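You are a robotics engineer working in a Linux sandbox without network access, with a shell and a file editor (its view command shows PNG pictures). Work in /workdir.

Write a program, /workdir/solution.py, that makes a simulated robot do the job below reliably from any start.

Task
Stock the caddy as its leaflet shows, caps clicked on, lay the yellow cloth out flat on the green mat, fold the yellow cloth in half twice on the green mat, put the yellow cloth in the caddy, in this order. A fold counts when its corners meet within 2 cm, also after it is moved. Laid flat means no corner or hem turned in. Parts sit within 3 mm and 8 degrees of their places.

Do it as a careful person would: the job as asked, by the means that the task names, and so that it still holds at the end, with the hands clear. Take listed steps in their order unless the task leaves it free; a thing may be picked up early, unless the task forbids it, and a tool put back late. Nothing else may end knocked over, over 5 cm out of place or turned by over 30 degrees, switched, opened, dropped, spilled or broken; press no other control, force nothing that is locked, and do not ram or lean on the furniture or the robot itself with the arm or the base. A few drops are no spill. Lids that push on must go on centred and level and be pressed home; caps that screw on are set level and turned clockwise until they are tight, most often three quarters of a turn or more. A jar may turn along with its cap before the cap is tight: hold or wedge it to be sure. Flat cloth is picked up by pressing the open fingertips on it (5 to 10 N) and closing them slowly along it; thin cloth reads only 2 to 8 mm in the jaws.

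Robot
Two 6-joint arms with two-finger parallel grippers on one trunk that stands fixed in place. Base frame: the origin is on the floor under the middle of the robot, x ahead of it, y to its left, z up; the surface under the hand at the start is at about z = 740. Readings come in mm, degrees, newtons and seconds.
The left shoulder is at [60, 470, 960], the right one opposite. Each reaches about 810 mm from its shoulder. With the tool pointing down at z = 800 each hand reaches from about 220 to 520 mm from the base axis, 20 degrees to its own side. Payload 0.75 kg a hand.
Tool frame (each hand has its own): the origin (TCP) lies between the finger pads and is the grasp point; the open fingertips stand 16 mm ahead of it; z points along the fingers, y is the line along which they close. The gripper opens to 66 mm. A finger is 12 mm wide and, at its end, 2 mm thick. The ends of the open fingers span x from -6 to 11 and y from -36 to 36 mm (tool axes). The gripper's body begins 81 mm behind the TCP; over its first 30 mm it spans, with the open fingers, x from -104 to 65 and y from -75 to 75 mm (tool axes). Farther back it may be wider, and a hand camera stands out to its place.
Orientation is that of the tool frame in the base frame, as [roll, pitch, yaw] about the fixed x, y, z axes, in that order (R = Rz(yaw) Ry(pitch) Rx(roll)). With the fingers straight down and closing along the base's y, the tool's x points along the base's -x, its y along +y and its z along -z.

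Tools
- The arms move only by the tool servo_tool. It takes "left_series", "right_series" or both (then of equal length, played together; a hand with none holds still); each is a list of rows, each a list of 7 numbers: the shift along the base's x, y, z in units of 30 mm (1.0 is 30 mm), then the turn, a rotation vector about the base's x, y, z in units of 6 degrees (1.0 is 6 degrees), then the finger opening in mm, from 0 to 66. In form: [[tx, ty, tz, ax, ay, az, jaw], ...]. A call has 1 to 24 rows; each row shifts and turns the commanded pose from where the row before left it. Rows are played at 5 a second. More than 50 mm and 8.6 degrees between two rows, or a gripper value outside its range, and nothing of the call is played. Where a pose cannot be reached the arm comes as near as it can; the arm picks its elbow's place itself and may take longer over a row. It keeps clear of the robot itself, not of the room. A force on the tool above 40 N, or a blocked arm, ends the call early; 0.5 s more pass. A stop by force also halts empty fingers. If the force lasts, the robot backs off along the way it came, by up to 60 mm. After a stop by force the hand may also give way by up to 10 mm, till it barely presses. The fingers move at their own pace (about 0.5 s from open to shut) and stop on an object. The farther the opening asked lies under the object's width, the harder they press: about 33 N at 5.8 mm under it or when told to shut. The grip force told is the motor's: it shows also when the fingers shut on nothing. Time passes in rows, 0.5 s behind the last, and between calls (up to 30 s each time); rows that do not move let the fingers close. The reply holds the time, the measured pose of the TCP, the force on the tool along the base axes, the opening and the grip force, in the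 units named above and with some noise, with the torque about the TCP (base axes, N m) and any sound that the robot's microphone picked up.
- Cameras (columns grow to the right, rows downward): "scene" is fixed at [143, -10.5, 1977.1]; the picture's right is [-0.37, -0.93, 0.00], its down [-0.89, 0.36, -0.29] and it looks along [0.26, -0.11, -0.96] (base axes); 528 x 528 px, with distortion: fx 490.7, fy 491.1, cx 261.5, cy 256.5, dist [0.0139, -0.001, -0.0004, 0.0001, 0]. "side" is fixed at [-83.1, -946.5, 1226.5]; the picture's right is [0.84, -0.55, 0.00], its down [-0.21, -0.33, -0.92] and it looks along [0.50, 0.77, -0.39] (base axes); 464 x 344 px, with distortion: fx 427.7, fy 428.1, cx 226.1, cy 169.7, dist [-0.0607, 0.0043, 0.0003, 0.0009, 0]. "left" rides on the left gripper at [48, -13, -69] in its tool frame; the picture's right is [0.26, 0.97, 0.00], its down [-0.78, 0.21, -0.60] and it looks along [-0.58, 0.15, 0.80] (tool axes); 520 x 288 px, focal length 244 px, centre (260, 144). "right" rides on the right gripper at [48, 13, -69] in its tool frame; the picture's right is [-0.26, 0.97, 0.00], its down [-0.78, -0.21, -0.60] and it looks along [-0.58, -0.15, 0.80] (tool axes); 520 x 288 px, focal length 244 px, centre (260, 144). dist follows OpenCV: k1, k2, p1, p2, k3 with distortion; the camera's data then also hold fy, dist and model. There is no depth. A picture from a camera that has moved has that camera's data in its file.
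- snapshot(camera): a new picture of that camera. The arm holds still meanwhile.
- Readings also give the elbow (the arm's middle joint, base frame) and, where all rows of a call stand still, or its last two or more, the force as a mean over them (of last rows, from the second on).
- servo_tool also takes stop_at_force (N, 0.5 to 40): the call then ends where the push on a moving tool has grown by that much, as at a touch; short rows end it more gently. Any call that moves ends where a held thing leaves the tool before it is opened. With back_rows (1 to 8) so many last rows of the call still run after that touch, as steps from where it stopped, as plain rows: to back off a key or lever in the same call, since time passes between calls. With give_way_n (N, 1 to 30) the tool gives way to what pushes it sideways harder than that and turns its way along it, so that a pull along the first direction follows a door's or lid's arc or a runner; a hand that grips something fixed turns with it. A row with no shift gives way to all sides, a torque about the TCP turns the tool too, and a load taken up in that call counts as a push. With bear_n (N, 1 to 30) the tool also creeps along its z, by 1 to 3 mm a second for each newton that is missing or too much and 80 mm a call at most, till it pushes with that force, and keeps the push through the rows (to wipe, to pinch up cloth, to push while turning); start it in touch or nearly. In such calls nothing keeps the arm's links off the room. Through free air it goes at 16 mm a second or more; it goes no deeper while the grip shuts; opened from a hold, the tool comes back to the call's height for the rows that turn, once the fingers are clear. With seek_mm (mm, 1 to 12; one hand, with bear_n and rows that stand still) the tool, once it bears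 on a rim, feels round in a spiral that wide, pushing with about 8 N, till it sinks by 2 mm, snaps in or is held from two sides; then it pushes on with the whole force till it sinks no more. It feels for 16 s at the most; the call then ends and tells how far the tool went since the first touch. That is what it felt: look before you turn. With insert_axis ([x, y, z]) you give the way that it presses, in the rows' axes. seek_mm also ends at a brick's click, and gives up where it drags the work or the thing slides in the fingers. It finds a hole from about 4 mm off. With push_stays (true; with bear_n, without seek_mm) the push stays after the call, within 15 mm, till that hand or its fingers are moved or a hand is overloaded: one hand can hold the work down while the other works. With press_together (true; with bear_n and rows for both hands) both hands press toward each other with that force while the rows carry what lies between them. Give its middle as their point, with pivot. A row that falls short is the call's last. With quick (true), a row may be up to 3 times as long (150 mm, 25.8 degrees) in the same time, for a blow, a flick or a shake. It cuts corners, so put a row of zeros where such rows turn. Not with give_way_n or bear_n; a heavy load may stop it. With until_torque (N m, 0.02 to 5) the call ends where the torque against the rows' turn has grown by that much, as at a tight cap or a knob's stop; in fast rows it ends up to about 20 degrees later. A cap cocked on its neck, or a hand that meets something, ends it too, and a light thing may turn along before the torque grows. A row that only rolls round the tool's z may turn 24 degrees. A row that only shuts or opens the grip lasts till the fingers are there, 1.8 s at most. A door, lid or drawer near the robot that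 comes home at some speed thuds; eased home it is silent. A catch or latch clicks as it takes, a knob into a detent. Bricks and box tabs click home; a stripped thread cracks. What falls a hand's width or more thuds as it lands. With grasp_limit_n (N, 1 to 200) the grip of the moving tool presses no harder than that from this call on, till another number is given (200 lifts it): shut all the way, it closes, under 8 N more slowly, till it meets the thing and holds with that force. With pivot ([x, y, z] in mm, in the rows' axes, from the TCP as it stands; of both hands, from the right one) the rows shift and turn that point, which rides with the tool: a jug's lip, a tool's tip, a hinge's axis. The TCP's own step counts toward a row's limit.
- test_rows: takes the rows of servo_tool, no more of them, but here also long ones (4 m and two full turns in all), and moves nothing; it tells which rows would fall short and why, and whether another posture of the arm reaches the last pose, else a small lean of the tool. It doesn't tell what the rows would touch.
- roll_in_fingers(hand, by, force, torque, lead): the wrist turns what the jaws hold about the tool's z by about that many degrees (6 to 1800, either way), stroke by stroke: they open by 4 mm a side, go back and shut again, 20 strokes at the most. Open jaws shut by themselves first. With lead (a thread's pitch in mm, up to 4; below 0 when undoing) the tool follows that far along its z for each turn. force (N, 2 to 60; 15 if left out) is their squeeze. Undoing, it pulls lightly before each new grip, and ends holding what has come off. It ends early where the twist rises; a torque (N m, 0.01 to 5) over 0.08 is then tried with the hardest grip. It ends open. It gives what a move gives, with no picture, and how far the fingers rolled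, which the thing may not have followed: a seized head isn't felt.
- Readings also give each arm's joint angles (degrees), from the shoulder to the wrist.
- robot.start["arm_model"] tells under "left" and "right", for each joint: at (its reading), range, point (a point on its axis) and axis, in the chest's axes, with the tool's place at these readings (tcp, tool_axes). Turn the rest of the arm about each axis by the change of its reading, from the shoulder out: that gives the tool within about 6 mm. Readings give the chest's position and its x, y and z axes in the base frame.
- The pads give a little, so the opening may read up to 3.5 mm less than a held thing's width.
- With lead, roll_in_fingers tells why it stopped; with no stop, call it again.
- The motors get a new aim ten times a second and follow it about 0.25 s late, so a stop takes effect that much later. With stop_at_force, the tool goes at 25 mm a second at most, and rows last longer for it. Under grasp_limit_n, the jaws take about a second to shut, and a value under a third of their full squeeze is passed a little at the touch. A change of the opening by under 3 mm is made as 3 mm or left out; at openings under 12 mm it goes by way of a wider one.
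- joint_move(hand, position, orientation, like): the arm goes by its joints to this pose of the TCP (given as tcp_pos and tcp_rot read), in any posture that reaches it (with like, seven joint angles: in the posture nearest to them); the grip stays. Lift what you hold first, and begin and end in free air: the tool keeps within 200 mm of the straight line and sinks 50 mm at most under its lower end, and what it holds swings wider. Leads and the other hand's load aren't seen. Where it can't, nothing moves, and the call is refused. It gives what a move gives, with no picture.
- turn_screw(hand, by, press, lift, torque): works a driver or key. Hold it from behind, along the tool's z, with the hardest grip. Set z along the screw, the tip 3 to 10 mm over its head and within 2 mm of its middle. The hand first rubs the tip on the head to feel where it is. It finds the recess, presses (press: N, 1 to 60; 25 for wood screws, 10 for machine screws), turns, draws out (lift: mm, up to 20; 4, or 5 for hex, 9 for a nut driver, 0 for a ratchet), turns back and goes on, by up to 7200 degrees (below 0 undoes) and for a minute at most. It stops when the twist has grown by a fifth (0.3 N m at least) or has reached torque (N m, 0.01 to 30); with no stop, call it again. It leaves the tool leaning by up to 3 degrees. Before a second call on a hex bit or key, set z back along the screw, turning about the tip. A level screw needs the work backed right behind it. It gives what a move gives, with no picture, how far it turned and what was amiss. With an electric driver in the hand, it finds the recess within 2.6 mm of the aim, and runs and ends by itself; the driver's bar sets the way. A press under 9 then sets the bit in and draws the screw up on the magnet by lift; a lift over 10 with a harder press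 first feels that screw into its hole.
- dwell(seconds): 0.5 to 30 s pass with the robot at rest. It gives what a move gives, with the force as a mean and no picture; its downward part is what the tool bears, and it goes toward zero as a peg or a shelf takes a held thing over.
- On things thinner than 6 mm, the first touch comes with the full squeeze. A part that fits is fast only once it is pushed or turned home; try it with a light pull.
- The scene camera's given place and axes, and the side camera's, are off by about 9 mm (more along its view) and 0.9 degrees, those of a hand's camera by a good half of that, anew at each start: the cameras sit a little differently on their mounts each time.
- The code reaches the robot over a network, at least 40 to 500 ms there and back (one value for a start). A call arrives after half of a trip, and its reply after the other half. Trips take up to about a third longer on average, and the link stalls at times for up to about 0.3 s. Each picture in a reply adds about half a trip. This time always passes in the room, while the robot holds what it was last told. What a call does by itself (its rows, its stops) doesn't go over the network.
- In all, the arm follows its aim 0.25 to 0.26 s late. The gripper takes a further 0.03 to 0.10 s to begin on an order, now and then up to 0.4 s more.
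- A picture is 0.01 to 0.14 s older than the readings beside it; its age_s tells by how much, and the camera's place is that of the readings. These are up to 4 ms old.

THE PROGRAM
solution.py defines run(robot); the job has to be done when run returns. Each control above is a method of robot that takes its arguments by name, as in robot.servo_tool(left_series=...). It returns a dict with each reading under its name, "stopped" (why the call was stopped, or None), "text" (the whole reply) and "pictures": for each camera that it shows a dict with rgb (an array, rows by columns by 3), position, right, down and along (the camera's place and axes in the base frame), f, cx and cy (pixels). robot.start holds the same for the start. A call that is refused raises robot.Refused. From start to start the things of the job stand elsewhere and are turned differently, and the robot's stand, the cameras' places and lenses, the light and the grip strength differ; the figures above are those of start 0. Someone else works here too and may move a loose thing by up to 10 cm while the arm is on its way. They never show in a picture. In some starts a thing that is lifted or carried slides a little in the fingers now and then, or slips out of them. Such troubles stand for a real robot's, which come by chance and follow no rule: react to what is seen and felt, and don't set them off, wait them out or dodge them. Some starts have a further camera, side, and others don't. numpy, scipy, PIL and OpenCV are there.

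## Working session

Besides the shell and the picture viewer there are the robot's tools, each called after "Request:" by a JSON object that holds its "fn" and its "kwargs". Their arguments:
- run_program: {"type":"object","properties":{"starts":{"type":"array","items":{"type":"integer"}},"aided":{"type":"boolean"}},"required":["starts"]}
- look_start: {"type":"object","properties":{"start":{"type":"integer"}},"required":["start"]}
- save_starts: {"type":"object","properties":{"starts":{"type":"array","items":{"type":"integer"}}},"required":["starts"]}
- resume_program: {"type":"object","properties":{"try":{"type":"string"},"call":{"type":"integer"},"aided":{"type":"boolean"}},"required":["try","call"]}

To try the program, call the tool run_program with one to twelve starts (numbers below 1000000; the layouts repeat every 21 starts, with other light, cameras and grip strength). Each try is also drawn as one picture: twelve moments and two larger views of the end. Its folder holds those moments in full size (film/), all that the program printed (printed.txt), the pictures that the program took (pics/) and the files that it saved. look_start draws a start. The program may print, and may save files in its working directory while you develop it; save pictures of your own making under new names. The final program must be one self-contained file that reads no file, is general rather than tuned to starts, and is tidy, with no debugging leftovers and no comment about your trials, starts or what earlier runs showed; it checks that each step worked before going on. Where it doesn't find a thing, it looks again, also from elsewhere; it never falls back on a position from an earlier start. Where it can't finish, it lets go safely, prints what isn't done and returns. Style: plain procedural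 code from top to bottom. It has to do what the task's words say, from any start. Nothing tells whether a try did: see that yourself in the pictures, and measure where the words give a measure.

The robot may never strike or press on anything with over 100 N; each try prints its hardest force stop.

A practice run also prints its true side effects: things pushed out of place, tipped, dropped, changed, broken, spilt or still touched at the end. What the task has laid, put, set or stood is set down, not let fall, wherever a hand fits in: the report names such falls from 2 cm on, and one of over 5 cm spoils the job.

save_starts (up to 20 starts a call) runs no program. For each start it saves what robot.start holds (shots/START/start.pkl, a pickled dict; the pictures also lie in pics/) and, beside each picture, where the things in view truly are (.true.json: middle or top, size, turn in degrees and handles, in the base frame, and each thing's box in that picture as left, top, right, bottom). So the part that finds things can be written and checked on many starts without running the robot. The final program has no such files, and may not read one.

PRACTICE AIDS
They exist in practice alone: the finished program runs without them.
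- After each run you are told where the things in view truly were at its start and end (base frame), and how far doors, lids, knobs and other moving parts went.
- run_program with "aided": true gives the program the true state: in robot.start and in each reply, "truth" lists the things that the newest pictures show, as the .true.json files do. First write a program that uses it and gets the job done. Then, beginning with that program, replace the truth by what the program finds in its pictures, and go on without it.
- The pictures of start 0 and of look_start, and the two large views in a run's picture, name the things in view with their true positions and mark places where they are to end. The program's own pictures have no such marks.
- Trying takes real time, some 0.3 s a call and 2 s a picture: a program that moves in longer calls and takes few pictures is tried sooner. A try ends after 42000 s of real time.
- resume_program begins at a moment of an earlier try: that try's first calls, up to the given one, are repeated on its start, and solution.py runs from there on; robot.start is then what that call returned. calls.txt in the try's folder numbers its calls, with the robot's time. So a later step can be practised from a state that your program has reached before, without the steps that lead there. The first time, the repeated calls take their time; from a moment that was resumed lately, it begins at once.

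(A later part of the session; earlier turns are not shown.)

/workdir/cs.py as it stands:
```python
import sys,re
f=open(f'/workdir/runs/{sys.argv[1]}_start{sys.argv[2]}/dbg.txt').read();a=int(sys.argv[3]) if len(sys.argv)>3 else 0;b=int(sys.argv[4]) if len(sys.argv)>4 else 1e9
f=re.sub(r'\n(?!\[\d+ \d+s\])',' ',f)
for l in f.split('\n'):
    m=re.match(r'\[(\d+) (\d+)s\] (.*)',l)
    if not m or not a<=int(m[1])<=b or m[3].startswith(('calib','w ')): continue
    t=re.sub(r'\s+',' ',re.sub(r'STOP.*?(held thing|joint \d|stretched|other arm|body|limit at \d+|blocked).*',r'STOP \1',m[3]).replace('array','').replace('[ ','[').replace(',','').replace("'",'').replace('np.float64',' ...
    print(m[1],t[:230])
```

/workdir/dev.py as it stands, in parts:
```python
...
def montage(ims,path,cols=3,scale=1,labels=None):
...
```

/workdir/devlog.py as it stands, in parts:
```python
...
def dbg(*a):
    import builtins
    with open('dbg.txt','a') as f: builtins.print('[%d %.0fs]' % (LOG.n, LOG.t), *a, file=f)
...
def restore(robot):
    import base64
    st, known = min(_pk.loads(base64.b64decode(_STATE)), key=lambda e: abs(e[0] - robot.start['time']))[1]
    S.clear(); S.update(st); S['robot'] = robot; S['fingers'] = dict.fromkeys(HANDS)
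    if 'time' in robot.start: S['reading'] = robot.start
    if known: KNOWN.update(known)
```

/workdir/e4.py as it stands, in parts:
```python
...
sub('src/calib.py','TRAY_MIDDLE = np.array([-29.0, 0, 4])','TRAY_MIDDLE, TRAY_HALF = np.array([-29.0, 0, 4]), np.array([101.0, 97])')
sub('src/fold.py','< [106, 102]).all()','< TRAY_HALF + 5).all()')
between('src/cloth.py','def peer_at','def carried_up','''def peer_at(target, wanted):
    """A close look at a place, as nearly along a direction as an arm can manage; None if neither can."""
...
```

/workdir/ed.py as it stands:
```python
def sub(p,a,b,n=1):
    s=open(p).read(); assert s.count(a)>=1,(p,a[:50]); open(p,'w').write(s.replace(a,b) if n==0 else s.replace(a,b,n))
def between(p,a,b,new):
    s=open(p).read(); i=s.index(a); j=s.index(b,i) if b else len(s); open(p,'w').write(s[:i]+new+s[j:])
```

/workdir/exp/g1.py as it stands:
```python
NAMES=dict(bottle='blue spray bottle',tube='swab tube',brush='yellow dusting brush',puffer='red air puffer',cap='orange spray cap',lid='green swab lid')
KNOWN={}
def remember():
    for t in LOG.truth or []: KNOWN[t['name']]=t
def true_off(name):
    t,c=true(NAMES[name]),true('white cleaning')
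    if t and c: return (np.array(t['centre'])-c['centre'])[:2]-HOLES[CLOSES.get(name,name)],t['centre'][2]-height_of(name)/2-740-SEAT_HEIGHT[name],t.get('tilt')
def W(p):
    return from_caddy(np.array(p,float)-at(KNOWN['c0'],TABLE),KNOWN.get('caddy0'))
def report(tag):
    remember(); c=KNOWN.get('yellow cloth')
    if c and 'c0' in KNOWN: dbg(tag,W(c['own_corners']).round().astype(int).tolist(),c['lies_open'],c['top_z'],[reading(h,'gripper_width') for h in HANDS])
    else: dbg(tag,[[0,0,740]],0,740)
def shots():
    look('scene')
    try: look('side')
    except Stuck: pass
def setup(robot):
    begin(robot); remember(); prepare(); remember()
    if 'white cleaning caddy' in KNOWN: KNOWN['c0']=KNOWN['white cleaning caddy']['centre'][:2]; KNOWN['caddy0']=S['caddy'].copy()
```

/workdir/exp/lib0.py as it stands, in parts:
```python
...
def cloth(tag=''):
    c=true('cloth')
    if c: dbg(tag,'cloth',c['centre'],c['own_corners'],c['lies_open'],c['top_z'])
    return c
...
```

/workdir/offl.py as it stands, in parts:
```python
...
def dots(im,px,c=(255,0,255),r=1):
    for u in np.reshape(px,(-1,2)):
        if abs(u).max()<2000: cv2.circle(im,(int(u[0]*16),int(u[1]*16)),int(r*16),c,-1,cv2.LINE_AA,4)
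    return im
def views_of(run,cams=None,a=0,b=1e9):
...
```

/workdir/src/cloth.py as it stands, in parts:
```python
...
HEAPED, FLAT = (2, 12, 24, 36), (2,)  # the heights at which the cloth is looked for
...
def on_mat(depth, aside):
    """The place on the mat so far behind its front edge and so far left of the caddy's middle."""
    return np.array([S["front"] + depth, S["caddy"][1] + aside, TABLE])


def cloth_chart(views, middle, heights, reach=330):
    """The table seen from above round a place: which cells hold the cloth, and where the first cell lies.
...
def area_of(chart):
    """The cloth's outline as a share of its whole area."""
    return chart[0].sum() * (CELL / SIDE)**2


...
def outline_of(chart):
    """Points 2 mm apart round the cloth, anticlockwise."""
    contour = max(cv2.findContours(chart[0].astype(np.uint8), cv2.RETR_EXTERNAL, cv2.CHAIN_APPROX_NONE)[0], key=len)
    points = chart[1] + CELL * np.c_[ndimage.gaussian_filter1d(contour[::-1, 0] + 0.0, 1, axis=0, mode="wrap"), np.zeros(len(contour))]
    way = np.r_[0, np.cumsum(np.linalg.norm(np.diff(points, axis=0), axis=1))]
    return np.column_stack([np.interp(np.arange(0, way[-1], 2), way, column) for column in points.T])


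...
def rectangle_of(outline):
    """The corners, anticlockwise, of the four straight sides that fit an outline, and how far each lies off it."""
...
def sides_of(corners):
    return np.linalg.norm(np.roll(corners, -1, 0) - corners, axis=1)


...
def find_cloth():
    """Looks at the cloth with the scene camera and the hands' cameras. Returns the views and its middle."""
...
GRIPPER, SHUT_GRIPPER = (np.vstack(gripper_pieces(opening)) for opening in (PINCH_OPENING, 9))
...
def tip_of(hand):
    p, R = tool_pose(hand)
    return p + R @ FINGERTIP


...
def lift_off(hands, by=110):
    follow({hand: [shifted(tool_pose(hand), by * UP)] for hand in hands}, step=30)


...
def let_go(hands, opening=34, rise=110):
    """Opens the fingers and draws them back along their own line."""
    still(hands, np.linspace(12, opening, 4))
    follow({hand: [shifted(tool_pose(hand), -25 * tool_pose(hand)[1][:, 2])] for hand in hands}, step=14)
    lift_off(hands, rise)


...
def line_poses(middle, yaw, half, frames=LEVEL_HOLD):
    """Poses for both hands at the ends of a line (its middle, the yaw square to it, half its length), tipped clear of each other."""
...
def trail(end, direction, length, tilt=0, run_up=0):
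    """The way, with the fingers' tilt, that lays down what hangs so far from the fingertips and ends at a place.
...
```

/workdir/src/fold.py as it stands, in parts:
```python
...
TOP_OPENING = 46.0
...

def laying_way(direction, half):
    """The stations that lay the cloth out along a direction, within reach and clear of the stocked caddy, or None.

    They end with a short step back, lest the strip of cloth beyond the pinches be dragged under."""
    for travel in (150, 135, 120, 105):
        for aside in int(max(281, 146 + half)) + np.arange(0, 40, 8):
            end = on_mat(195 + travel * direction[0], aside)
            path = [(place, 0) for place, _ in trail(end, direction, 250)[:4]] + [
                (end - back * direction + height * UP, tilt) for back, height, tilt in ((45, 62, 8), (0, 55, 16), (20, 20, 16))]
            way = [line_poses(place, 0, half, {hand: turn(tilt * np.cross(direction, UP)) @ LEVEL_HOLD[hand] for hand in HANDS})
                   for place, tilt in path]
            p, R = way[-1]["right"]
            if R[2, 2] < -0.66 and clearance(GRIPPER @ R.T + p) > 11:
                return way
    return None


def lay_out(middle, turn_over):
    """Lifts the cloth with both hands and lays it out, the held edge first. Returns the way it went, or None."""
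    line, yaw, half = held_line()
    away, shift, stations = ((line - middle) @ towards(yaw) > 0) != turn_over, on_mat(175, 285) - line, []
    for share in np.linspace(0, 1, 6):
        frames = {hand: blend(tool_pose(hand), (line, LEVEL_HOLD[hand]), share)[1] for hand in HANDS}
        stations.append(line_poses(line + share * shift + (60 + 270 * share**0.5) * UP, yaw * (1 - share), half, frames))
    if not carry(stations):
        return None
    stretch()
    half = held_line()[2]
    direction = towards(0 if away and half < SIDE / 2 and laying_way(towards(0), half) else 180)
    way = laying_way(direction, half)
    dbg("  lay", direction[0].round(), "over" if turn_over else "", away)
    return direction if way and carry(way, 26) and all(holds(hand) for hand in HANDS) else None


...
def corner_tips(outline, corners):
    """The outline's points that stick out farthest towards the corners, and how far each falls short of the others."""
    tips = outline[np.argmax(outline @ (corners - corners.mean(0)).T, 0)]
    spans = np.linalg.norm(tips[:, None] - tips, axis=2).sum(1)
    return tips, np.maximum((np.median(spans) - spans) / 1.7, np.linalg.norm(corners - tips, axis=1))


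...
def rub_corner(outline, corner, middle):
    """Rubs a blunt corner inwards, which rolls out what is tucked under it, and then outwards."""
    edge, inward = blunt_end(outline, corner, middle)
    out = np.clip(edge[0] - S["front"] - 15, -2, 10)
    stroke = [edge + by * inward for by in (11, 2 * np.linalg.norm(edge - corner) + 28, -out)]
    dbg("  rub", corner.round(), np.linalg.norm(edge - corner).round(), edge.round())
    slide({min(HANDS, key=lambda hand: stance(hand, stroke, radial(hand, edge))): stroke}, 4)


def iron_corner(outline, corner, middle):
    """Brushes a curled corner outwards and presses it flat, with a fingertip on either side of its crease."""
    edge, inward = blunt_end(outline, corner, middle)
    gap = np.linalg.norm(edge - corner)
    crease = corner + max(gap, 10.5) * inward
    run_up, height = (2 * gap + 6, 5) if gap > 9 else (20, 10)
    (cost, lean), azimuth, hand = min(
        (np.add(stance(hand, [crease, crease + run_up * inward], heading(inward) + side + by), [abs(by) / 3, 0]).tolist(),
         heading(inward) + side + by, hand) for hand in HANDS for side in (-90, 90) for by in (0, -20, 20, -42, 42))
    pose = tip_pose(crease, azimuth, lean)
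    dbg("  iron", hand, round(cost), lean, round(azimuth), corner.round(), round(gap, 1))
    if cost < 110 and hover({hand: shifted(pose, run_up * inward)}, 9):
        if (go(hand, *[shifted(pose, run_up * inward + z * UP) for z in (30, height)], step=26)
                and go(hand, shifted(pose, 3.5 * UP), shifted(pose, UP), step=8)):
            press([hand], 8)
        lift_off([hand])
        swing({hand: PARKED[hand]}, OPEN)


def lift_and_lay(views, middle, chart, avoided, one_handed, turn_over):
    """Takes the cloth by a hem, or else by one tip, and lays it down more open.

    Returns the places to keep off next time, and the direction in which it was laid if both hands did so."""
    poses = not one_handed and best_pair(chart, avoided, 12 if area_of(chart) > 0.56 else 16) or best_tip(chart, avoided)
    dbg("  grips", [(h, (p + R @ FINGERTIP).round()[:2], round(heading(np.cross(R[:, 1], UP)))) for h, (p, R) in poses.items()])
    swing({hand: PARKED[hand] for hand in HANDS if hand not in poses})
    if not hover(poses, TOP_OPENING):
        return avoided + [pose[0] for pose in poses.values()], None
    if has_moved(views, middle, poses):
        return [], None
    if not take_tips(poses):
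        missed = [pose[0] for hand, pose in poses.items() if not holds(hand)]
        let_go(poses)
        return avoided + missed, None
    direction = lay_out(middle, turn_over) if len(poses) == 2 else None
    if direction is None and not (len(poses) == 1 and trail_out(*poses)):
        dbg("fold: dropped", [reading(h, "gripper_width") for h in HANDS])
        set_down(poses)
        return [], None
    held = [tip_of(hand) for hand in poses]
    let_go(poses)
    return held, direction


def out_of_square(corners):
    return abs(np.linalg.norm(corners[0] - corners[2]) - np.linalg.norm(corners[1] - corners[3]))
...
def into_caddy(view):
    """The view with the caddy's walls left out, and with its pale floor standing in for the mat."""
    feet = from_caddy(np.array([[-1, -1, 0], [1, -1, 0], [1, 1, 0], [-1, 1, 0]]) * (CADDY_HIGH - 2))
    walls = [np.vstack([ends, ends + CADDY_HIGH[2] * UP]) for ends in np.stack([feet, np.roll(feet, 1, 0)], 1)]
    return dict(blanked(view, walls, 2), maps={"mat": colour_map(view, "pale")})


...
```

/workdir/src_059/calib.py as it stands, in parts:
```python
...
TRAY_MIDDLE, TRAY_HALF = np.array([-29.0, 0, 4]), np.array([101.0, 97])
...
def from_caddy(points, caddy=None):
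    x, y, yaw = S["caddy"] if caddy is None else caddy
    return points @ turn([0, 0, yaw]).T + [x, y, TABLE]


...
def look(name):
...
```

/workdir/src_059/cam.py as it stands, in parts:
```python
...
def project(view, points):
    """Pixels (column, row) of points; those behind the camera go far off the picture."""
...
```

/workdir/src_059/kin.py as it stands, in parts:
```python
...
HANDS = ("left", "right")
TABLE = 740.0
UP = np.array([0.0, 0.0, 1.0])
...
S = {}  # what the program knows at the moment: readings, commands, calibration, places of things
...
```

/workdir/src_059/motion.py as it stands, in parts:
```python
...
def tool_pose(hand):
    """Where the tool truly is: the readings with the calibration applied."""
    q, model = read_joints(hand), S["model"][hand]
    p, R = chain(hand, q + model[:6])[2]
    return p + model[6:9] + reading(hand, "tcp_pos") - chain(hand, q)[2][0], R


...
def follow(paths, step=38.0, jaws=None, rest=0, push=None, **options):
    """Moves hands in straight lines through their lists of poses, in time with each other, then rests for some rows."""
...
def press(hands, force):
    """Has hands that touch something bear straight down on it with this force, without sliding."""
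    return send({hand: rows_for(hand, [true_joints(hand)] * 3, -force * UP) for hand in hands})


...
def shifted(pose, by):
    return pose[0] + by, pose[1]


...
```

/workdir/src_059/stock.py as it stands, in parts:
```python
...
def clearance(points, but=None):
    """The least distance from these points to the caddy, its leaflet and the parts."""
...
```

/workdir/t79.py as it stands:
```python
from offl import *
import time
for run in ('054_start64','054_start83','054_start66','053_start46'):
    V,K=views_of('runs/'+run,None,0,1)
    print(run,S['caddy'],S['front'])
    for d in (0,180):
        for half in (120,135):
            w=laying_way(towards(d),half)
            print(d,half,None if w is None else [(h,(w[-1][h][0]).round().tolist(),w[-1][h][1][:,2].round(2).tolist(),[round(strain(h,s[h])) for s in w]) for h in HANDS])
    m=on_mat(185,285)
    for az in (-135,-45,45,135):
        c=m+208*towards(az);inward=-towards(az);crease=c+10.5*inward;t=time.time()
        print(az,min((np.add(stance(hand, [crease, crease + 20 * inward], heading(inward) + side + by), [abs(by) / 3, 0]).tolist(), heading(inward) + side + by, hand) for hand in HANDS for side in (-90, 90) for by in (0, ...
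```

View /workdir/v/a.jpg

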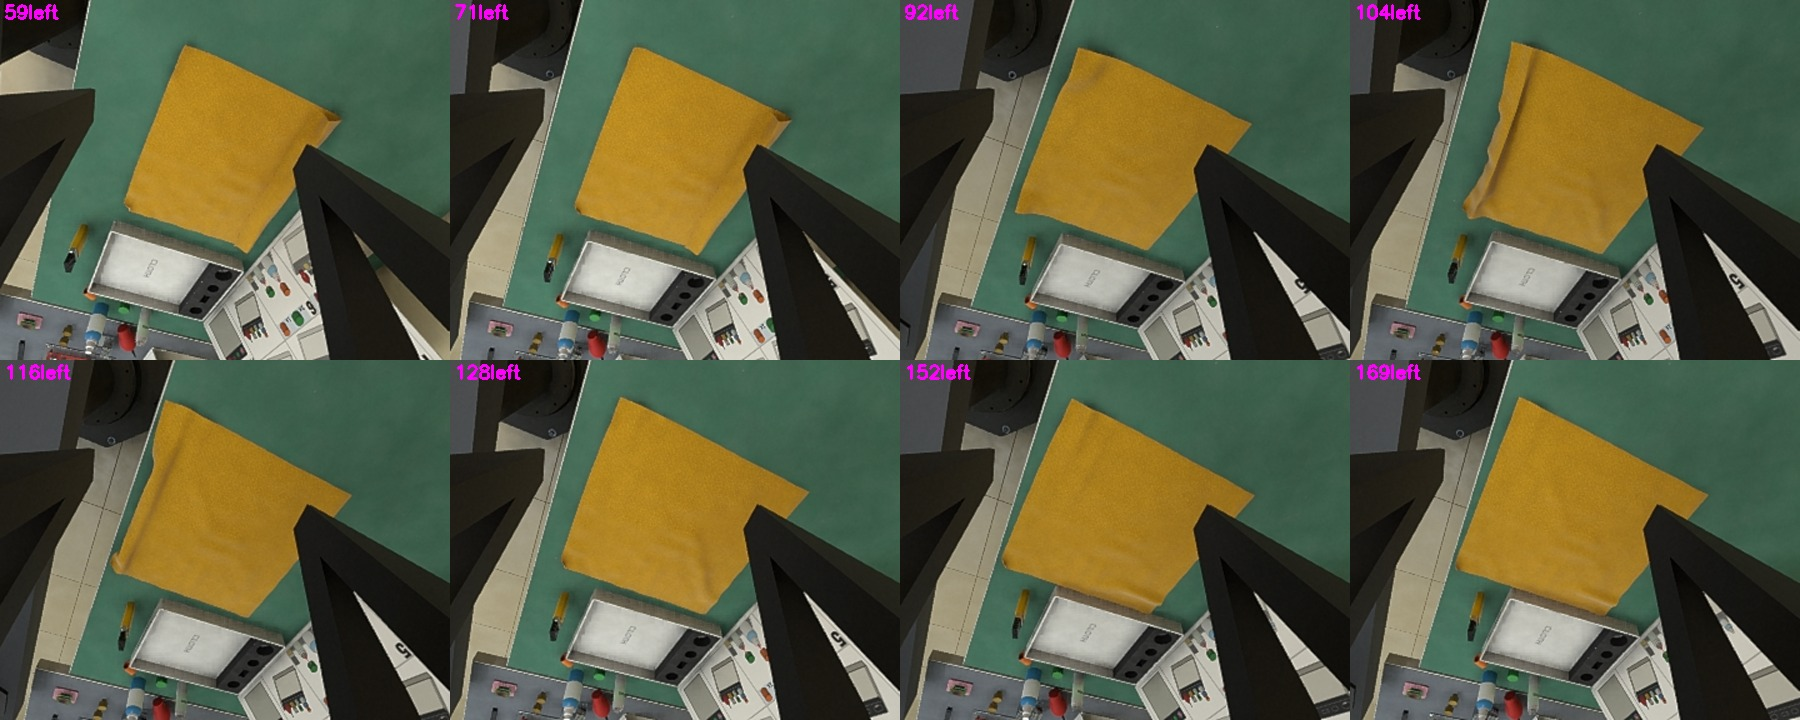

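```bash
cd /workdir && cat > e1.py <<'E'
from ed import *
c='src/cloth.py';f='src/fold.py'
between(f,'def laying_way(','def lay_out(','''def laying_way(direction, half):
    """The stations that lay the cloth out along a direction, within reach and clear of the stocked caddy, or None.

    They end with a short step back, lest the strip of cloth beyond the pinches be dragged under."""
    for aside in int(max(281, 146 + half)) + np.arange(0, 40, 8):
        end = on_mat(305 if direction[0] > 0 else 80, aside)
        path = [place for place, _ in trail(end, direction, 250)[:4]] + [
            end - back * direction + height * UP for back, height in ((45, 56), (0, 45), (10, 18), (14, 5))]
        way = [line_poses(place, 0, half) for place in path]
        p, R = way[-1]["right"]
        if R[2, 2] < -0.68 and clearance(GRIPPER @ R.T + p) > 11:
            return way
    return None


def undo_pinches(direction):
    """Opens the fingers while they press on the cloth and move on, which draws the pinched pleats flat again."""
    follow({hand: [(tool_pose(hand)[0] + (TABLE + 2 - tip_of(hand)[2]) * UP, tool_pose(hand)[1])] for hand in HANDS})
    press(HANDS, 3)
    look('left'); look('scene'); report('pressed')  # dev
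    follow({hand: [shifted(tool_pose(hand), 36 * direction)] for hand in HANDS}, 10, dict.fromkeys(HANDS, TOP_OPENING), 1, -3 * UP)
    look('left'); look('scene'); report('opened'); dbg('  tips',tip_of('left'),tip_of('right'))  # dev
    lift_off(HANDS)


''')
sub(f,'''    held = [tip_of(hand) for hand in poses]
    let_go(poses)
''','''    held = [tip_of(hand) for hand in poses]
    if direction is None:
        let_go(poses)
    else:
        undo_pinches(direction)
''')
sub(f,'''    out = np.clip(edge[0] - S["front"] - 15, -2, 10)
    stroke = [edge + by * inward for by in (11, 2 * np.linalg.norm(edge - corner) + 28, -out)]''','''    stroke = [edge + by * inward for by in (11, 2 * np.linalg.norm(edge - corner) + 28, 2)]''')
sub(f,'crease = corner + max(gap, 10.5) * inward','crease = corner + max(gap, 12) * inward')
E
python3 e1.py && cat > exp/f15.py <<'E'
def see():
    views, middle = find_cloth(); chart = cloth_chart(views, middle, FLAT); outline=outline_of(chart); corners,flaw=rectangle_of(outline); tips,gaps=corner_tips(outline,corners)
    report("see"); dbg("  area", round(area_of(chart), 2), "flaw", round(flaw, 1), sides_of(corners).round(), sides_of(tips).min().round(), gaps.round())
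    return views,middle,chart,corners
def run(robot):
    restore(robot); S['leeway']=99
    for far,over in ((0,0),(1,0),(0,0),(1,1),(0,0)):
        views,middle,chart,corners=see()
        keep=sorted(corners,key=lambda c:c[0])
        lift_and_lay(views,middle,chart,keep[:2] if far else keep[2:],False,bool(over))
    see()
E
./b.sh exp/g1.py exp/f15.py --resume 054_start64 193; python3 t79.py | grep "^0\|^180" | cut -c1-150
```

```text
duplicates []
054_start64 [ 488.08 -252.37    0.19] 244.07853346873446
0 120 [('left', [535.0, 145.0, 761.0], [0.01, -0.1, -0.99], [0, 0, 0, 0, 0, 3, 3, 2]), ('right', [534.0, -89.0, 762.0], [0.09, 0.17, -0.98], [0, 0, 0,
0 135 [('left', [535.0, 160.0, 761.0], [0.01, -0.1, -0.99], [0, 0, 0, 0, 0, 3, 1, 0]), ('right', [534.0, -104.0, 762.0], [0.06, 0.15, -0.99], [0, 0, 0
180 120 [('left', [338.0, 146.0, 762.0], [0.01, -0.16, -0.99], [4, 4, 3, 0, 0, 0, 0, 0]), ('right', [338.0, -89.0, 762.0], [0.01, 0.16, -0.99], [4, 3,
180 135 [('left', [338.0, 160.0, 761.0], [0.01, -0.1, -0.99], [4, 4, 3, 0, 0, 0, 0, 0]), ('right', [338.0, -103.0, 761.0], [0.01, 0.1, -0.99], [4, 3, 
054_start83 [ 504.26 -257.73   -0.08] 260.25963023157817
0 120 [('left', [551.0, 140.0, 761.0], [0.01, -0.1, -0.99], [0, 0, 0, 0, 0, 3, 4, 3]), ('right', [550.0, -95.0, 762.0], [0.12, 0.19, -0.98], [0, 0, 0,
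0 135 [('left', [551.0, 155.0, 761.0], [0.01, -0.1, -0.99], [0, 0, 0, 0, 0, 4, 2, 1]), ('right', [550.0, -109.0, 762.0], [0.09, 0.17, -0.98], [0, 0, 0
180 120 [('left', [354.0, 141.0, 762.0], [0.01, -0.16, -0.99], [3, 3, 4, 0, 0, 0, 0, 0]), ('right', [354.0, -94.0, 762.0], [0.01, 0.16, -0.99], [3, 3,
180 135 [('left', [354.0, 155.0, 761.0], [0.01, -0.1, -0.99], [3, 4, 4, 0, 0, 0, 0, 0]), ('right', [354.0, -108.0, 761.0], [0.01, 0.1, -0.99], [3, 3, 
054_start66 [ 549.47 -254.87    0.49] 303.4653872170304
0 120 [('left', [591.0, 145.0, 761.0], [0.21, -0.23, -0.95], [0, 0, 0, 0, 4, 4, 4, 3]), ('right', [590.0, -94.0, 761.0], [0.25, 0.28, -0.93], [0, 0, 0
0 135 [('left', [592.0, 160.0, 761.0], [0.18, -0.21, -0.96], [0, 0, 0, 0, 4, 4, 4, 3]), ('right', [591.0, -108.0, 761.0], [0.23, 0.26, -0.94], [0, 0, 
180 120 [('left', [398.0, 144.0, 762.0], [0.01, -0.16, -0.99], [4, 4, 3, 0, 0, 0, 0, 0]), ('right', [398.0, -91.0, 762.0], [0.01, 0.16, -0.99], [4, 4,
180 135 [('left', [398.0, 158.0, 761.0], [0.01, -0.1, -0.99], [4, 3, 3, 0, 0, 0, 0, 0]), ('right', [398.0, -106.0, 761.0], [0.01, 0.1, -0.99], [3, 4, 
053_start46 [ 496.53 -251.01    0.8 ] 253.25654750919216
0 120 [('left', [544.0, 147.0, 761.0], [0.03, -0.12, -0.99], [0, 0, 0, 0, 0, 4, 4, 3]), ('right', [543.0, -88.0, 762.0], [0.11, 0.19, -0.98], [0, 0, 0
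0 135 [('left', [544.0, 162.0, 761.0], [0.01, -0.1, -0.99], [0, 0, 0, 0, 0, 3, 4, 3]), ('right', [543.0, -103.0, 762.0], [0.09, 0.17, -0.98], [0, 0, 0
180 120 [('left', [347.0, 148.0, 762.0], [0.01, -0.16, -0.99], [3, 3, 4, 0, 0, 0, 0, 0]), ('right', [347.0, -88.0, 762.0], [0.01, 0.16, -0.99], [4, 3,
180 135 [('left', [347.0, 162.0, 761.0], [0.01, -0.1, -0.99], [3, 4, 4, 0, 0, 0, 0, 0]), ('right', [347.0, -102.0, 761.0], [0.01, 0.1, -0.99], [4, 3, 
```

Request:
{"fn": "resume_program", "kwargs": {"try": "054_start64", "call": 193, "aided": true}}

```text
start 64: the program ran to its end; ended at 560 s after 141 calls; force stops 0; side effects: none; picture: runs/061_start64/film.png
truly, at the start (base frame, mm): blue spray bottle middle [412.0, -445.0, 793.0], turned 9.0 degrees; swab tube middle [510.0, -413.0, 781.0], turned 136.0 degrees; yellow dusting brush middle [323.0, -206.0, 785.0], turned -73.0 degrees; red air puffer middle [404.0, 41.0, 796.0], turned -85.0 degrees; orange spray cap middle [329.0, -28.0, 752.0], turned -75.0 degrees; green swab lid middle [328.0, -149.0, 748.0], turned 165.0 degrees; yellow cloth middle [509.0, -32.0, 756.0], its own corners [[458.0, 3.0, 741.0], [438.0, -77.0, 749.0], [621.0, -75.0, 741.0], [522.0, 33.0, 741.0]], 27% lying open; green mat top [574.0, 15.0, 740.0], turned -90.0 degrees; caddy top [471.0, -260.0, 744.0], turned -90.0 degrees; white cleaning caddy middle [500.0, -260.0, 754.0], turned -90.0 degrees
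truly, at the end (base frame, mm): blue spray bottle middle [412.0, -445.0, 793.0], turned 9.0 degrees; swab tube middle [510.0, -413.0, 781.0], turned 136.0 degrees; yellow dusting brush middle [272.0, -221.0, 747.0], turned -73.0 degrees; red air puffer middle [509.0, -540.0, 763.0], turned -146.0 degrees; orange spray cap middle [375.0, -386.0, 751.0], turned 54.0 degrees; green swab lid middle [459.0, -415.0, 748.0], turned 9.0 degrees; yellow cloth middle [394.0, 63.0, 745.0], its own corners [[291.0, 184.0, 754.0], [277.0, -73.0, 757.0], [551.0, -61.0, 742.0], [496.0, 227.0, 741.0]], 78% lying open; green mat top [574.0, 15.0, 740.0], turned -90.0 degrees; caddy top [471.0, -260.0, 744.0], turned -90.0 degrees; white cleaning caddy middle [500.0, -260.0, 754.0], turned -90.0 degrees
```

```bash
cd /workdir; python3 cs.py 061 64 | cut -c1-170
```

```text
5 see [[592 152 741|539 -121 741|260 -95 741|305 197 741]] 1.0 749.0 [66.0 65.6]
5 area 1.03 flaw 15.1 [299. 299. 291. 299.] 279.0 [4. 17. 5. 4.]
5 hem 13 True
5 grips [(left ([337. 181.]) -93) (right ([296. -82.]) 77)]
8 lost 0
14 pinch [(left ([339. 178.6 740.3]) 2.6) (right ([290.5 -81.3 738.9]) 7.6)]
17 stretched 1 276
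17 lay -1.0 False
23 pressed [[566 174 741|545 -103 741|322 -119 742|319 178 741]] 0.83 759.0 [2.6 2.4]
26 opened [[563 174 741|545 -103 741|273 -132 740|290 167 741]] 0.95 753.0 [46.0 45.6]
26 tips [304.8 179.6 740. |306.6 -121.1 739. ]
32 see [[563 174 741|545 -103 741|275 -130 741|290 167 741]] 0.95 753.0 [66.0 66.0]
32 area 0.98 flaw 14.0 [295. 297. 274. 297.] 269.0 [4. 14. 5. 7.]
32 hem 41 True
32 grips [(left ([528. 162.]) -91) (right ([524. -96.]) 96)]
35 lost 0
41 pinch [(left ([530.6 160.2 740.2]) 2.6) (right ([522.9 -98.5 739.8]) 11.8)]
44 stretched 1 273
44 lay 1.0 True
50 pressed [[540 176 741|530 -109 740|295 -122 741|299 171 741]] 0.83 760.0 [2.6 2.4]
53 opened [[594 178 741|546 -100 741|296 -103 741|325 192 741]] 0.91 756.0 [46.2 46.8]
53 tips [561.5 167.6 740.6|561.1 -104.3 740.2]
59 see [[592 176 741|549 -103 741|296 -103 741|325 192 741]] 0.91 760.0 [66.0 66.0]
59 area 0.93 flaw 9.4 [268. 296. 269. 300.] 254.0 [4. 11. 3. 4.]
59 hem 8 True
59 grips [(left ([359. 176.]) -91) (right ([329. -93.]) 87)]
62 lost 0
68 pinch [(left ([360.4 176.1 740.2]) 4.2) (right ([328.8 -92.1 738.2]) 2.6)]
71 stretched 1 278
71 lay -1.0 False
77 pressed [[562 183 741|559 -108 741|318 -117 741|322 181 741]] 0.84 757.0 [2.6 2.4]
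80 opened [[562 183 741|559 -108 741|274 -115 740|269 186 740]] 0.99 750.0 [45.8 45.6]
80 tips [305. 180.3 741.7|299.9 -118.7 738.8]
86 see [[562 183 741|558 -108 741|272 -112 741|270 184 741]] 0.99 750.0 [66.0 65.8]
86 area 1.01 flaw 11.4 [290. 301. 289. 298.] 283.0 [3. 12. 1. 1.]
86 hem 22 True
86 grips [(left ([527. 171.]) -90) (right ([525. -96.]) 96)]
89 lost 0
95 pinch [(left ([523.3 170.4 740.2]) 11.6) (right ([523.1 -95.3 739.9]) 2.4)]
98 stretched 1 274
98 lay -1.0 over False
104 pressed [[338 172 742|351 -124 742|551 -116 741|548 176 741]] 0.77 760.0 [11.6 2.4]
107 opened [[334 163 744|333 -129 742|517 -145 741|542 150 741]] 0.8 772.0 [45.2 45.6]
107 tips [306.6 181.5 740.3|308.4 -121.5 739.8]
113 see [[331 164 744|332 -130 742|517 -145 741|542 150 741]] 0.8 772.0 [65.6 66.0]
113 area 0.82 flaw 7.9 [242. 299. 225. 302.] 217.0 [5. 4. 2. 9.]
113 hem 27 True
113 grips [(left ([351. 152.]) -94) (right ([316. -118.]) 87)]
116 lost 0
121 STOP held thing
122 pinch [(left ([347. 148.6 741.4]) 2.6) (right ([307.4 -117.4 739.1]) 10.8)]
126 stretched 2 293
126 lay -1.0 False
132 pressed [[310 171 771|336 -121 742|539 -53 743|478 235 741]] 0.69 771.0 [2.4 10.6]
135 opened [[276 190 753|264 -66 757|538 -53 742|482 235 741]] 0.78 773.0 [45.6 45.6]
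135 tips [307.5 197.2 741.1|304.3 -123.3 737.8]
141 see [[278 191 754|264 -66 757|538 -53 742|482 235 741]] 0.78 773.0 [65.8 65.6]
141 area 0.8 flaw 34.5 [278. 302. 204. 291.] 230.0 [15. 8. 2. 28.]
```

```bash
cd /workdir && python3 cs.py 054 80 | grep -n "FOLD2" -A1 | cut -c1-200; cat > t81.py <<'E'
from offl import *
import sys,re
ims=[];lab=[]
for run in sys.argv[1:]:
    txt=open('runs/'+run+'/dbg.txt').read()
    n=int(re.findall(r'\[(\d+) \d+s\] FOLD2',txt)[-1])
    V,K=views_of('runs/'+run,None,n-9,n)
    i=max(k for k,v in enumerate(V) if v['name']=='scene');V=V[i:]
    mid=from_caddy(TRAY_MIDDLE)
    W=[into_caddy(v) for v in V]
    ch=cloth_chart(W,mid,(10+TRAY_MIDDLE[2],));o=outline_of(ch);c,fl=rectangle_of(o)
    print(run,[v['name'] for v in V],round(fl,1),sides_of(c).round())
    for v in V:
        im=v['rgb'].copy();dots(im,project(v,o+14*UP),r=0.6);u=project(v,mid).astype(int)
        im=cv2.copyMakeBorder(im,150,150,150,150,cv2.BORDER_CONSTANT)[u[1]+50:u[1]+250,u[0]+50:u[0]+250]
        ims.append(cv2.resize(im,None,fx=2,fy=2));lab.append(run+v['name'])
montage(ims,'v/a.jpg',cols=4,labels=lab)
E
python3 t81.py 054_start80 054_start83
```

```text
75:271 FOLD2 [[425 265 741|412 263 752|420 276 757|428 262 741]] 0.26 762.0 [66.1 65.4]
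76-271 area 0 flaw 9.6 [154. 154. 146. 149.|[276.0 125.0|430.0 120.0|425.0 274.0|279.0 273.0]|-4. -12. -9. -167.]
--
89:307 FOLD2 [[547 -202 745|543 -213 753|541 -193 755|548 -201 746]] 0.25 771.0 [66.1 66.1]
90-307 area 0 flaw 118.9 [436. 543. 419. 535.|[261.0 524.0|697.0 520.0|684.0 1063.0|265.0 1059.0]|105. -285. 380. -14.]
054_start80 ['scene', 'left', 'left'] 25.4 [ 0. 56.  0. 56.]
054_start83 ['scene', 'left', 'right'] 7.0 [146. 140. 146. 151.]
```

View /workdir/v/a.jpg

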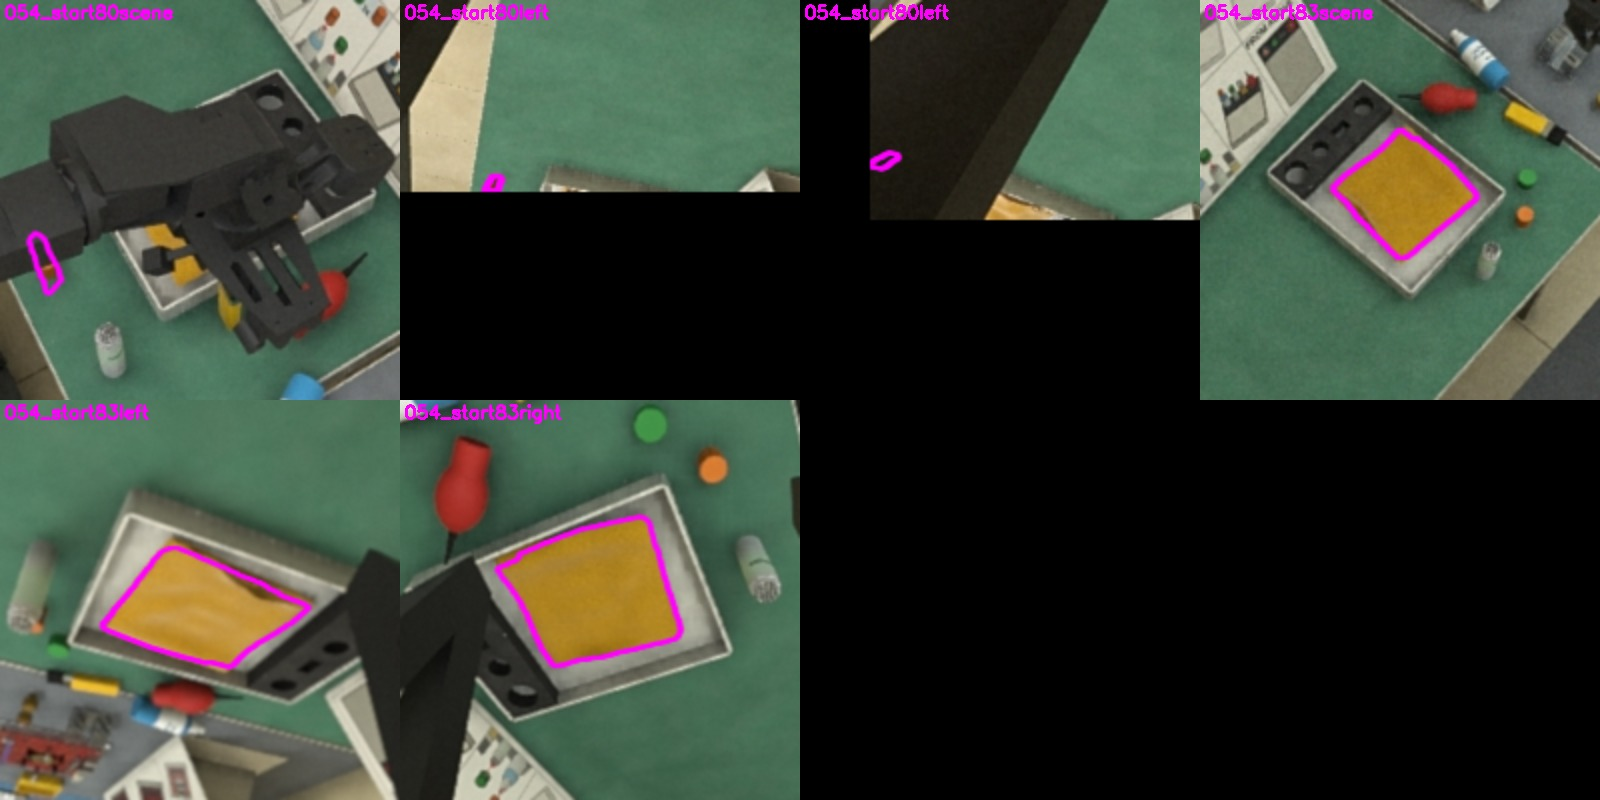

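```bash
cd /workdir && sed -n '292,310p' runs/054_start80/calls.txt | cut -c1-260; python3 cs.py 054 80 285 310 | cut -c1-220; grep -n "PARKED" src/calib.py src/survey.py | head; cat src/survey.py; sed -n 1,125p src/calib.py
```

```text
292 493.6 s servo_tool
293 497.5 s servo_tool
294 497.7 s snapshot
295 498.0 s snapshot
296 501.9 s servo_tool
297 502.1 s snapshot
298 502.4 s snapshot
299 505.2 s servo_tool
300 506.3 s servo_tool
301 507.8 s servo_tool
302 509.6 s servo_tool
303 509.8 s snapshot
304 512.6 s servo_tool
305 512.8 s snapshot
306 514.5 s servo_tool
307 514.7 s snapshot
290 scooped [1.8 9.6 -1.1]
292 pinch [(right ([351.1 146.9 752.2]) 10.3)]
292 caddy [-4. 0. 2.] 0.58
295 hang [[515 -2 741|513 -14 750|511 2 755|518 -4 742]] 0.21 825.0 [66.1 10.3]
298 laid [[547 -204 745|545 -215 752|542 -194 755|549 -203 746]] 0.24 792.0 [66.1 10.3]
298 tip [-29.5 -59.5 33.1]
307 FOLD2 [[547 -202 745|543 -213 753|541 -193 755|548 -201 746]] 0.25 771.0 [66.1 66.1]
307 area 0 flaw 118.9 [436. 543. 419. 535.|[261.0 524.0|697.0 520.0|684.0 1063.0|265.0 1059.0]|105. -285. 380. -14.]
src/survey.py:4:PARKED = {"left": (np.array([375.0, 430, 1010]), tool_frame(-15, 0)),

# ---------------------------------------------------------------- looking round

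PARKED = {"left": (np.array([375.0, 430, 1010]), tool_frame(-15, 0)),
          "right": (np.array([375.0, -480, 1010]), tool_frame(0, 0))}
# Views of the caddy: azimuth from the line from the shoulder, lean, distance, and the point looked at (caddy's x).
CALIBRATION_VIEWS = {"right": [(-20, 0, 440, 0), (-55, 0, 400, 0), (-25, 15, 300, 80), (10, 20, 320, 70),
                               (30, 0, 360, 20), (-5, -20, 380, 0)],
                     "left": [(0, 8, 450, 0), (-30, 15, 420, 0), (-8, 28, 390, 20), (9, 12, 420, 40)]}


def radial(hand, point):
    return heading(point[:2] - SHOULDER[hand][:2])


def viewpoint(hand, target, azimuth, lean, distance, lowest=905.0):
    """A reachable pose from which the hand's camera has `target` between the fingers."""
    camera = camera_in_tool(hand)
    for _ in range(30):
        pose = pose_with(camera["t"] + distance * camera["R"][:, 2], target, tool_frame(azimuth, lean))
        if pose[0][2] < lowest:
            distance += 12
        elif np.linalg.norm(pose[0] - HAND_LENGTH * pose[1][:, 2] - SHOULDER[hand]) > 575:
            lean, distance = lean + 2, distance + 4
        elif pose[0][0] < 270 or not reachable(hand, pose):
            lean -= 3
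        else:
            break
    return pose


def look_from(hand, pose):
    swing({hand: pose}, OPEN)
    return look(hand)


def calibrate(hand, unsure):
    """Calibrates an arm on the caddy, whose place is unsure by so many mm. Returns the views, and how many fit well."""
    views, S["model"][hand] = [], np.zeros(15)
    for azimuth, lean, distance, x in CALIBRATION_VIEWS[hand]:
        target = from_caddy(np.array([x, 0.0, 10.0]))
        views.append(look_from(hand, viewpoint(hand, target, radial(hand, target) + azimuth, lean, distance)))
        if unsure and len(views) == 1:
            first_sight(views[0], S["caddy"], unsure)
    return calibrate_from(hand, views, unsure > 0)
# ---------------------------------------------------------------- colours

def hue_sat_val(view):
    """Hue in degrees, saturation and brightness, with the camera's colour cast taken out once it is known."""
    if "hsv" not in view:
        rgb = view["rgb"].astype(np.float32) * S["gain"].get(view["name"], np.ones(3)).astype(np.float32) / 255
        view["hsv"] = cv2.split(cv2.cvtColor(cv2.GaussianBlur(rgb, (0, 0), 0.7), cv2.COLOR_RGB2HSV))
    return view["hsv"]


def ramp(value, low, high):
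    return np.clip((value - low) / (high - low), 0, 1)


def hue_near(hue, middle, width, soft=4.0):
    return ramp(width - np.abs(wrap(hue - middle)), -soft, soft)


def mat_colour(view):
    hue, sat, val = hue_sat_val(view)
    return hue_near(hue, 152, 35) * ramp(sat, 0.15, 0.25) * ramp(val, 0.1, 0.16)


def mat_brightness(view):
    on_mat = mat_colour(view) > 0.9
    return float(np.median(hue_sat_val(view)[2][on_mat])) if on_mat.sum() > 200 else 0.4


# ---------------------------------------------------------------- the caddy, and calibration on it

# In the caddy's own frame: origin under its middle, x towards the rack.
CADDY_LOW, CADDY_HIGH = np.array([-133.0, -100, 0]), np.array([133.0, 100, 28])
RACK_LOW, RACK_HIGH = np.array([72.0, -97, 4]), np.array([130.0, 97, 26])
TRAY_MIDDLE, TRAY_HALF = np.array([-29.0, 0, 4]), np.array([101.0, 97])
MODEL_SPREAD = np.array([1.2, 0.8, 0.8, 2.5, 2.5, 2.5, 14, 5, 3, 0.4, 0.4, 0.4, 4, 4, 7])


def from_caddy(points, caddy=None):
    x, y, yaw = S["caddy"] if caddy is None else caddy
    return points @ turn([0, 0, yaw]).T + [x, y, TABLE]


def to_caddy(points, caddy=None):
    x, y, yaw = S["caddy"] if caddy is None else caddy
    return (points - [x, y, TABLE]) @ turn([0, 0, yaw])


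def camera_in_tool(hand):
    side = 1 if hand == "right" else -1
    u, _, v = np.linalg.svd([[-0.2557 * side, -0.7759, -0.5768], [0.9668, -0.205 * side, -0.1526 * side],
                             [0, -0.5967, 0.8025]])
    return {"R": u @ v, "t": np.array([48, 12.7 * side, -69.5])}


def finger_outline(opening):
    """Samples of the fingertips' edges that the hand's own camera sees, in the tool's frame."""
    out = []
    for side in (-1, 1):
        y = opening / 2
        far, near = np.array([0.1, side * (y + 0.35), 16]), np.array([10.0, side * (y + 0.55), 16.4])
        inner, outer = np.array([-0.347, side * 0.09, -1]), np.array([0.216, side * 0.4, -1])
        back = near + [0, side * 0.5, 0]
        out += [line_samples(far + inner, far + 25 * inner, [-1, -side, 0], 2),
                line_samples(0.9 * far + 0.1 * near, 0.15 * far + 0.85 * near, [0, -side, 3], 1),
                line_samples(back + outer, back + 19 * outer, [1, side, 1], 2)]
    return np.vstack(out)


def clear_of_fingers(view, opening):
    camera = nudged(dict(view, **camera_in_tool(view["name"])), S["model"][view["name"]][9:])
    hidden = np.zeros(view["rgb"].shape[:2], np.uint8)
    for side in (-1, 1):
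        finger = np.array([[0, 0, 16], [10, 1, 16.5], [-24, 6, -54], [22, 22, -26], [28, 24, -40], [27, 24, -52],
                           [27, 4, -52], [-20, 25, -54]])
        pixels = project(camera, (finger + [0, opening / 2, 0]) * [1, side, 1])
        cv2.fillConvexPoly(hidden, cv2.convexHull(np.clip(pixels, -3000, 3000).astype(np.int32)), 1)
    margin = 9 if view["name"] in S["fingers"] else 31
    return (1 - cv2.dilate(hidden, np.ones((margin, margin), np.uint8))).astype(np.float32)


def calibrated(raw, model):
    """A hand camera's view put right by a model: six joint offsets, a shift, and the camera's seat."""
    axes, points, _ = raw["chain"]
    view = nudged(raw, model[9:])
    for axis, point, offset in list(zip(axes, points, model))[::-1]:
        R = turn(axis * offset)
        view["R"], view["t"] = R @ view["R"], point + R @ (view["t"] - point)
    view["t"] = view["t"] + model[6:9]
    return view


def look(name):
    raw = raw_view(name, call("snapshot", camera=name)["pictures"][name])
    if name not in HANDS:
        return nudged(raw, S["model"][name])
    raw["chain"] = chain(name, read_joints(name))
    raw["free"] = clear_of_fingers(raw, reading(name, "gripper_width"))
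    return dict(calibrated(raw, S["model"][name]), raw=raw)


def fit_mount(hand, views):
    """Finds how the camera sits on the hand from the outline of the open fingers."""
    background = np.max([view["rgb"].max(2) for view in views], 0)
    image = cv2.GaussianBlur(np.minimum(background, 130).astype(np.float32), (0, 0), 0.7)
    camera = dict(views[0], **camera_in_tool(hand), free=np.ones(image.shape, np.float32))
    samples, x = finger_outline(OPEN), np.zeros(6)
    for radius in (40, 25, 12, 6, 3):
        pixels, normals, found = find_edges(nudged(camera, x), image, samples, radius, 6)
        edges = samples[found, :3], pixels[found], normals[found]
        x = least_squares(lambda x: np.r_[softened(edge_errors(nudged(camera, x), *edges), radius / 6),
                                          0.5 * x / MODEL_SPREAD[9:]], x).x
    S["model"][hand][9:] = x
    S["fingers"][hand] = camera, edges


def softened(errors, scale):
    """Errors whose squares grow ever more slowly beyond `scale`, so that strays count little."""
    return np.sign(errors) * scale * np.sqrt(np.log1p((errors / scale)**2))


def grid(xs, ys, z):
    return np.array([[x, y, z] for x in xs for y in ys], float)


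def caddy_patches(view):
```

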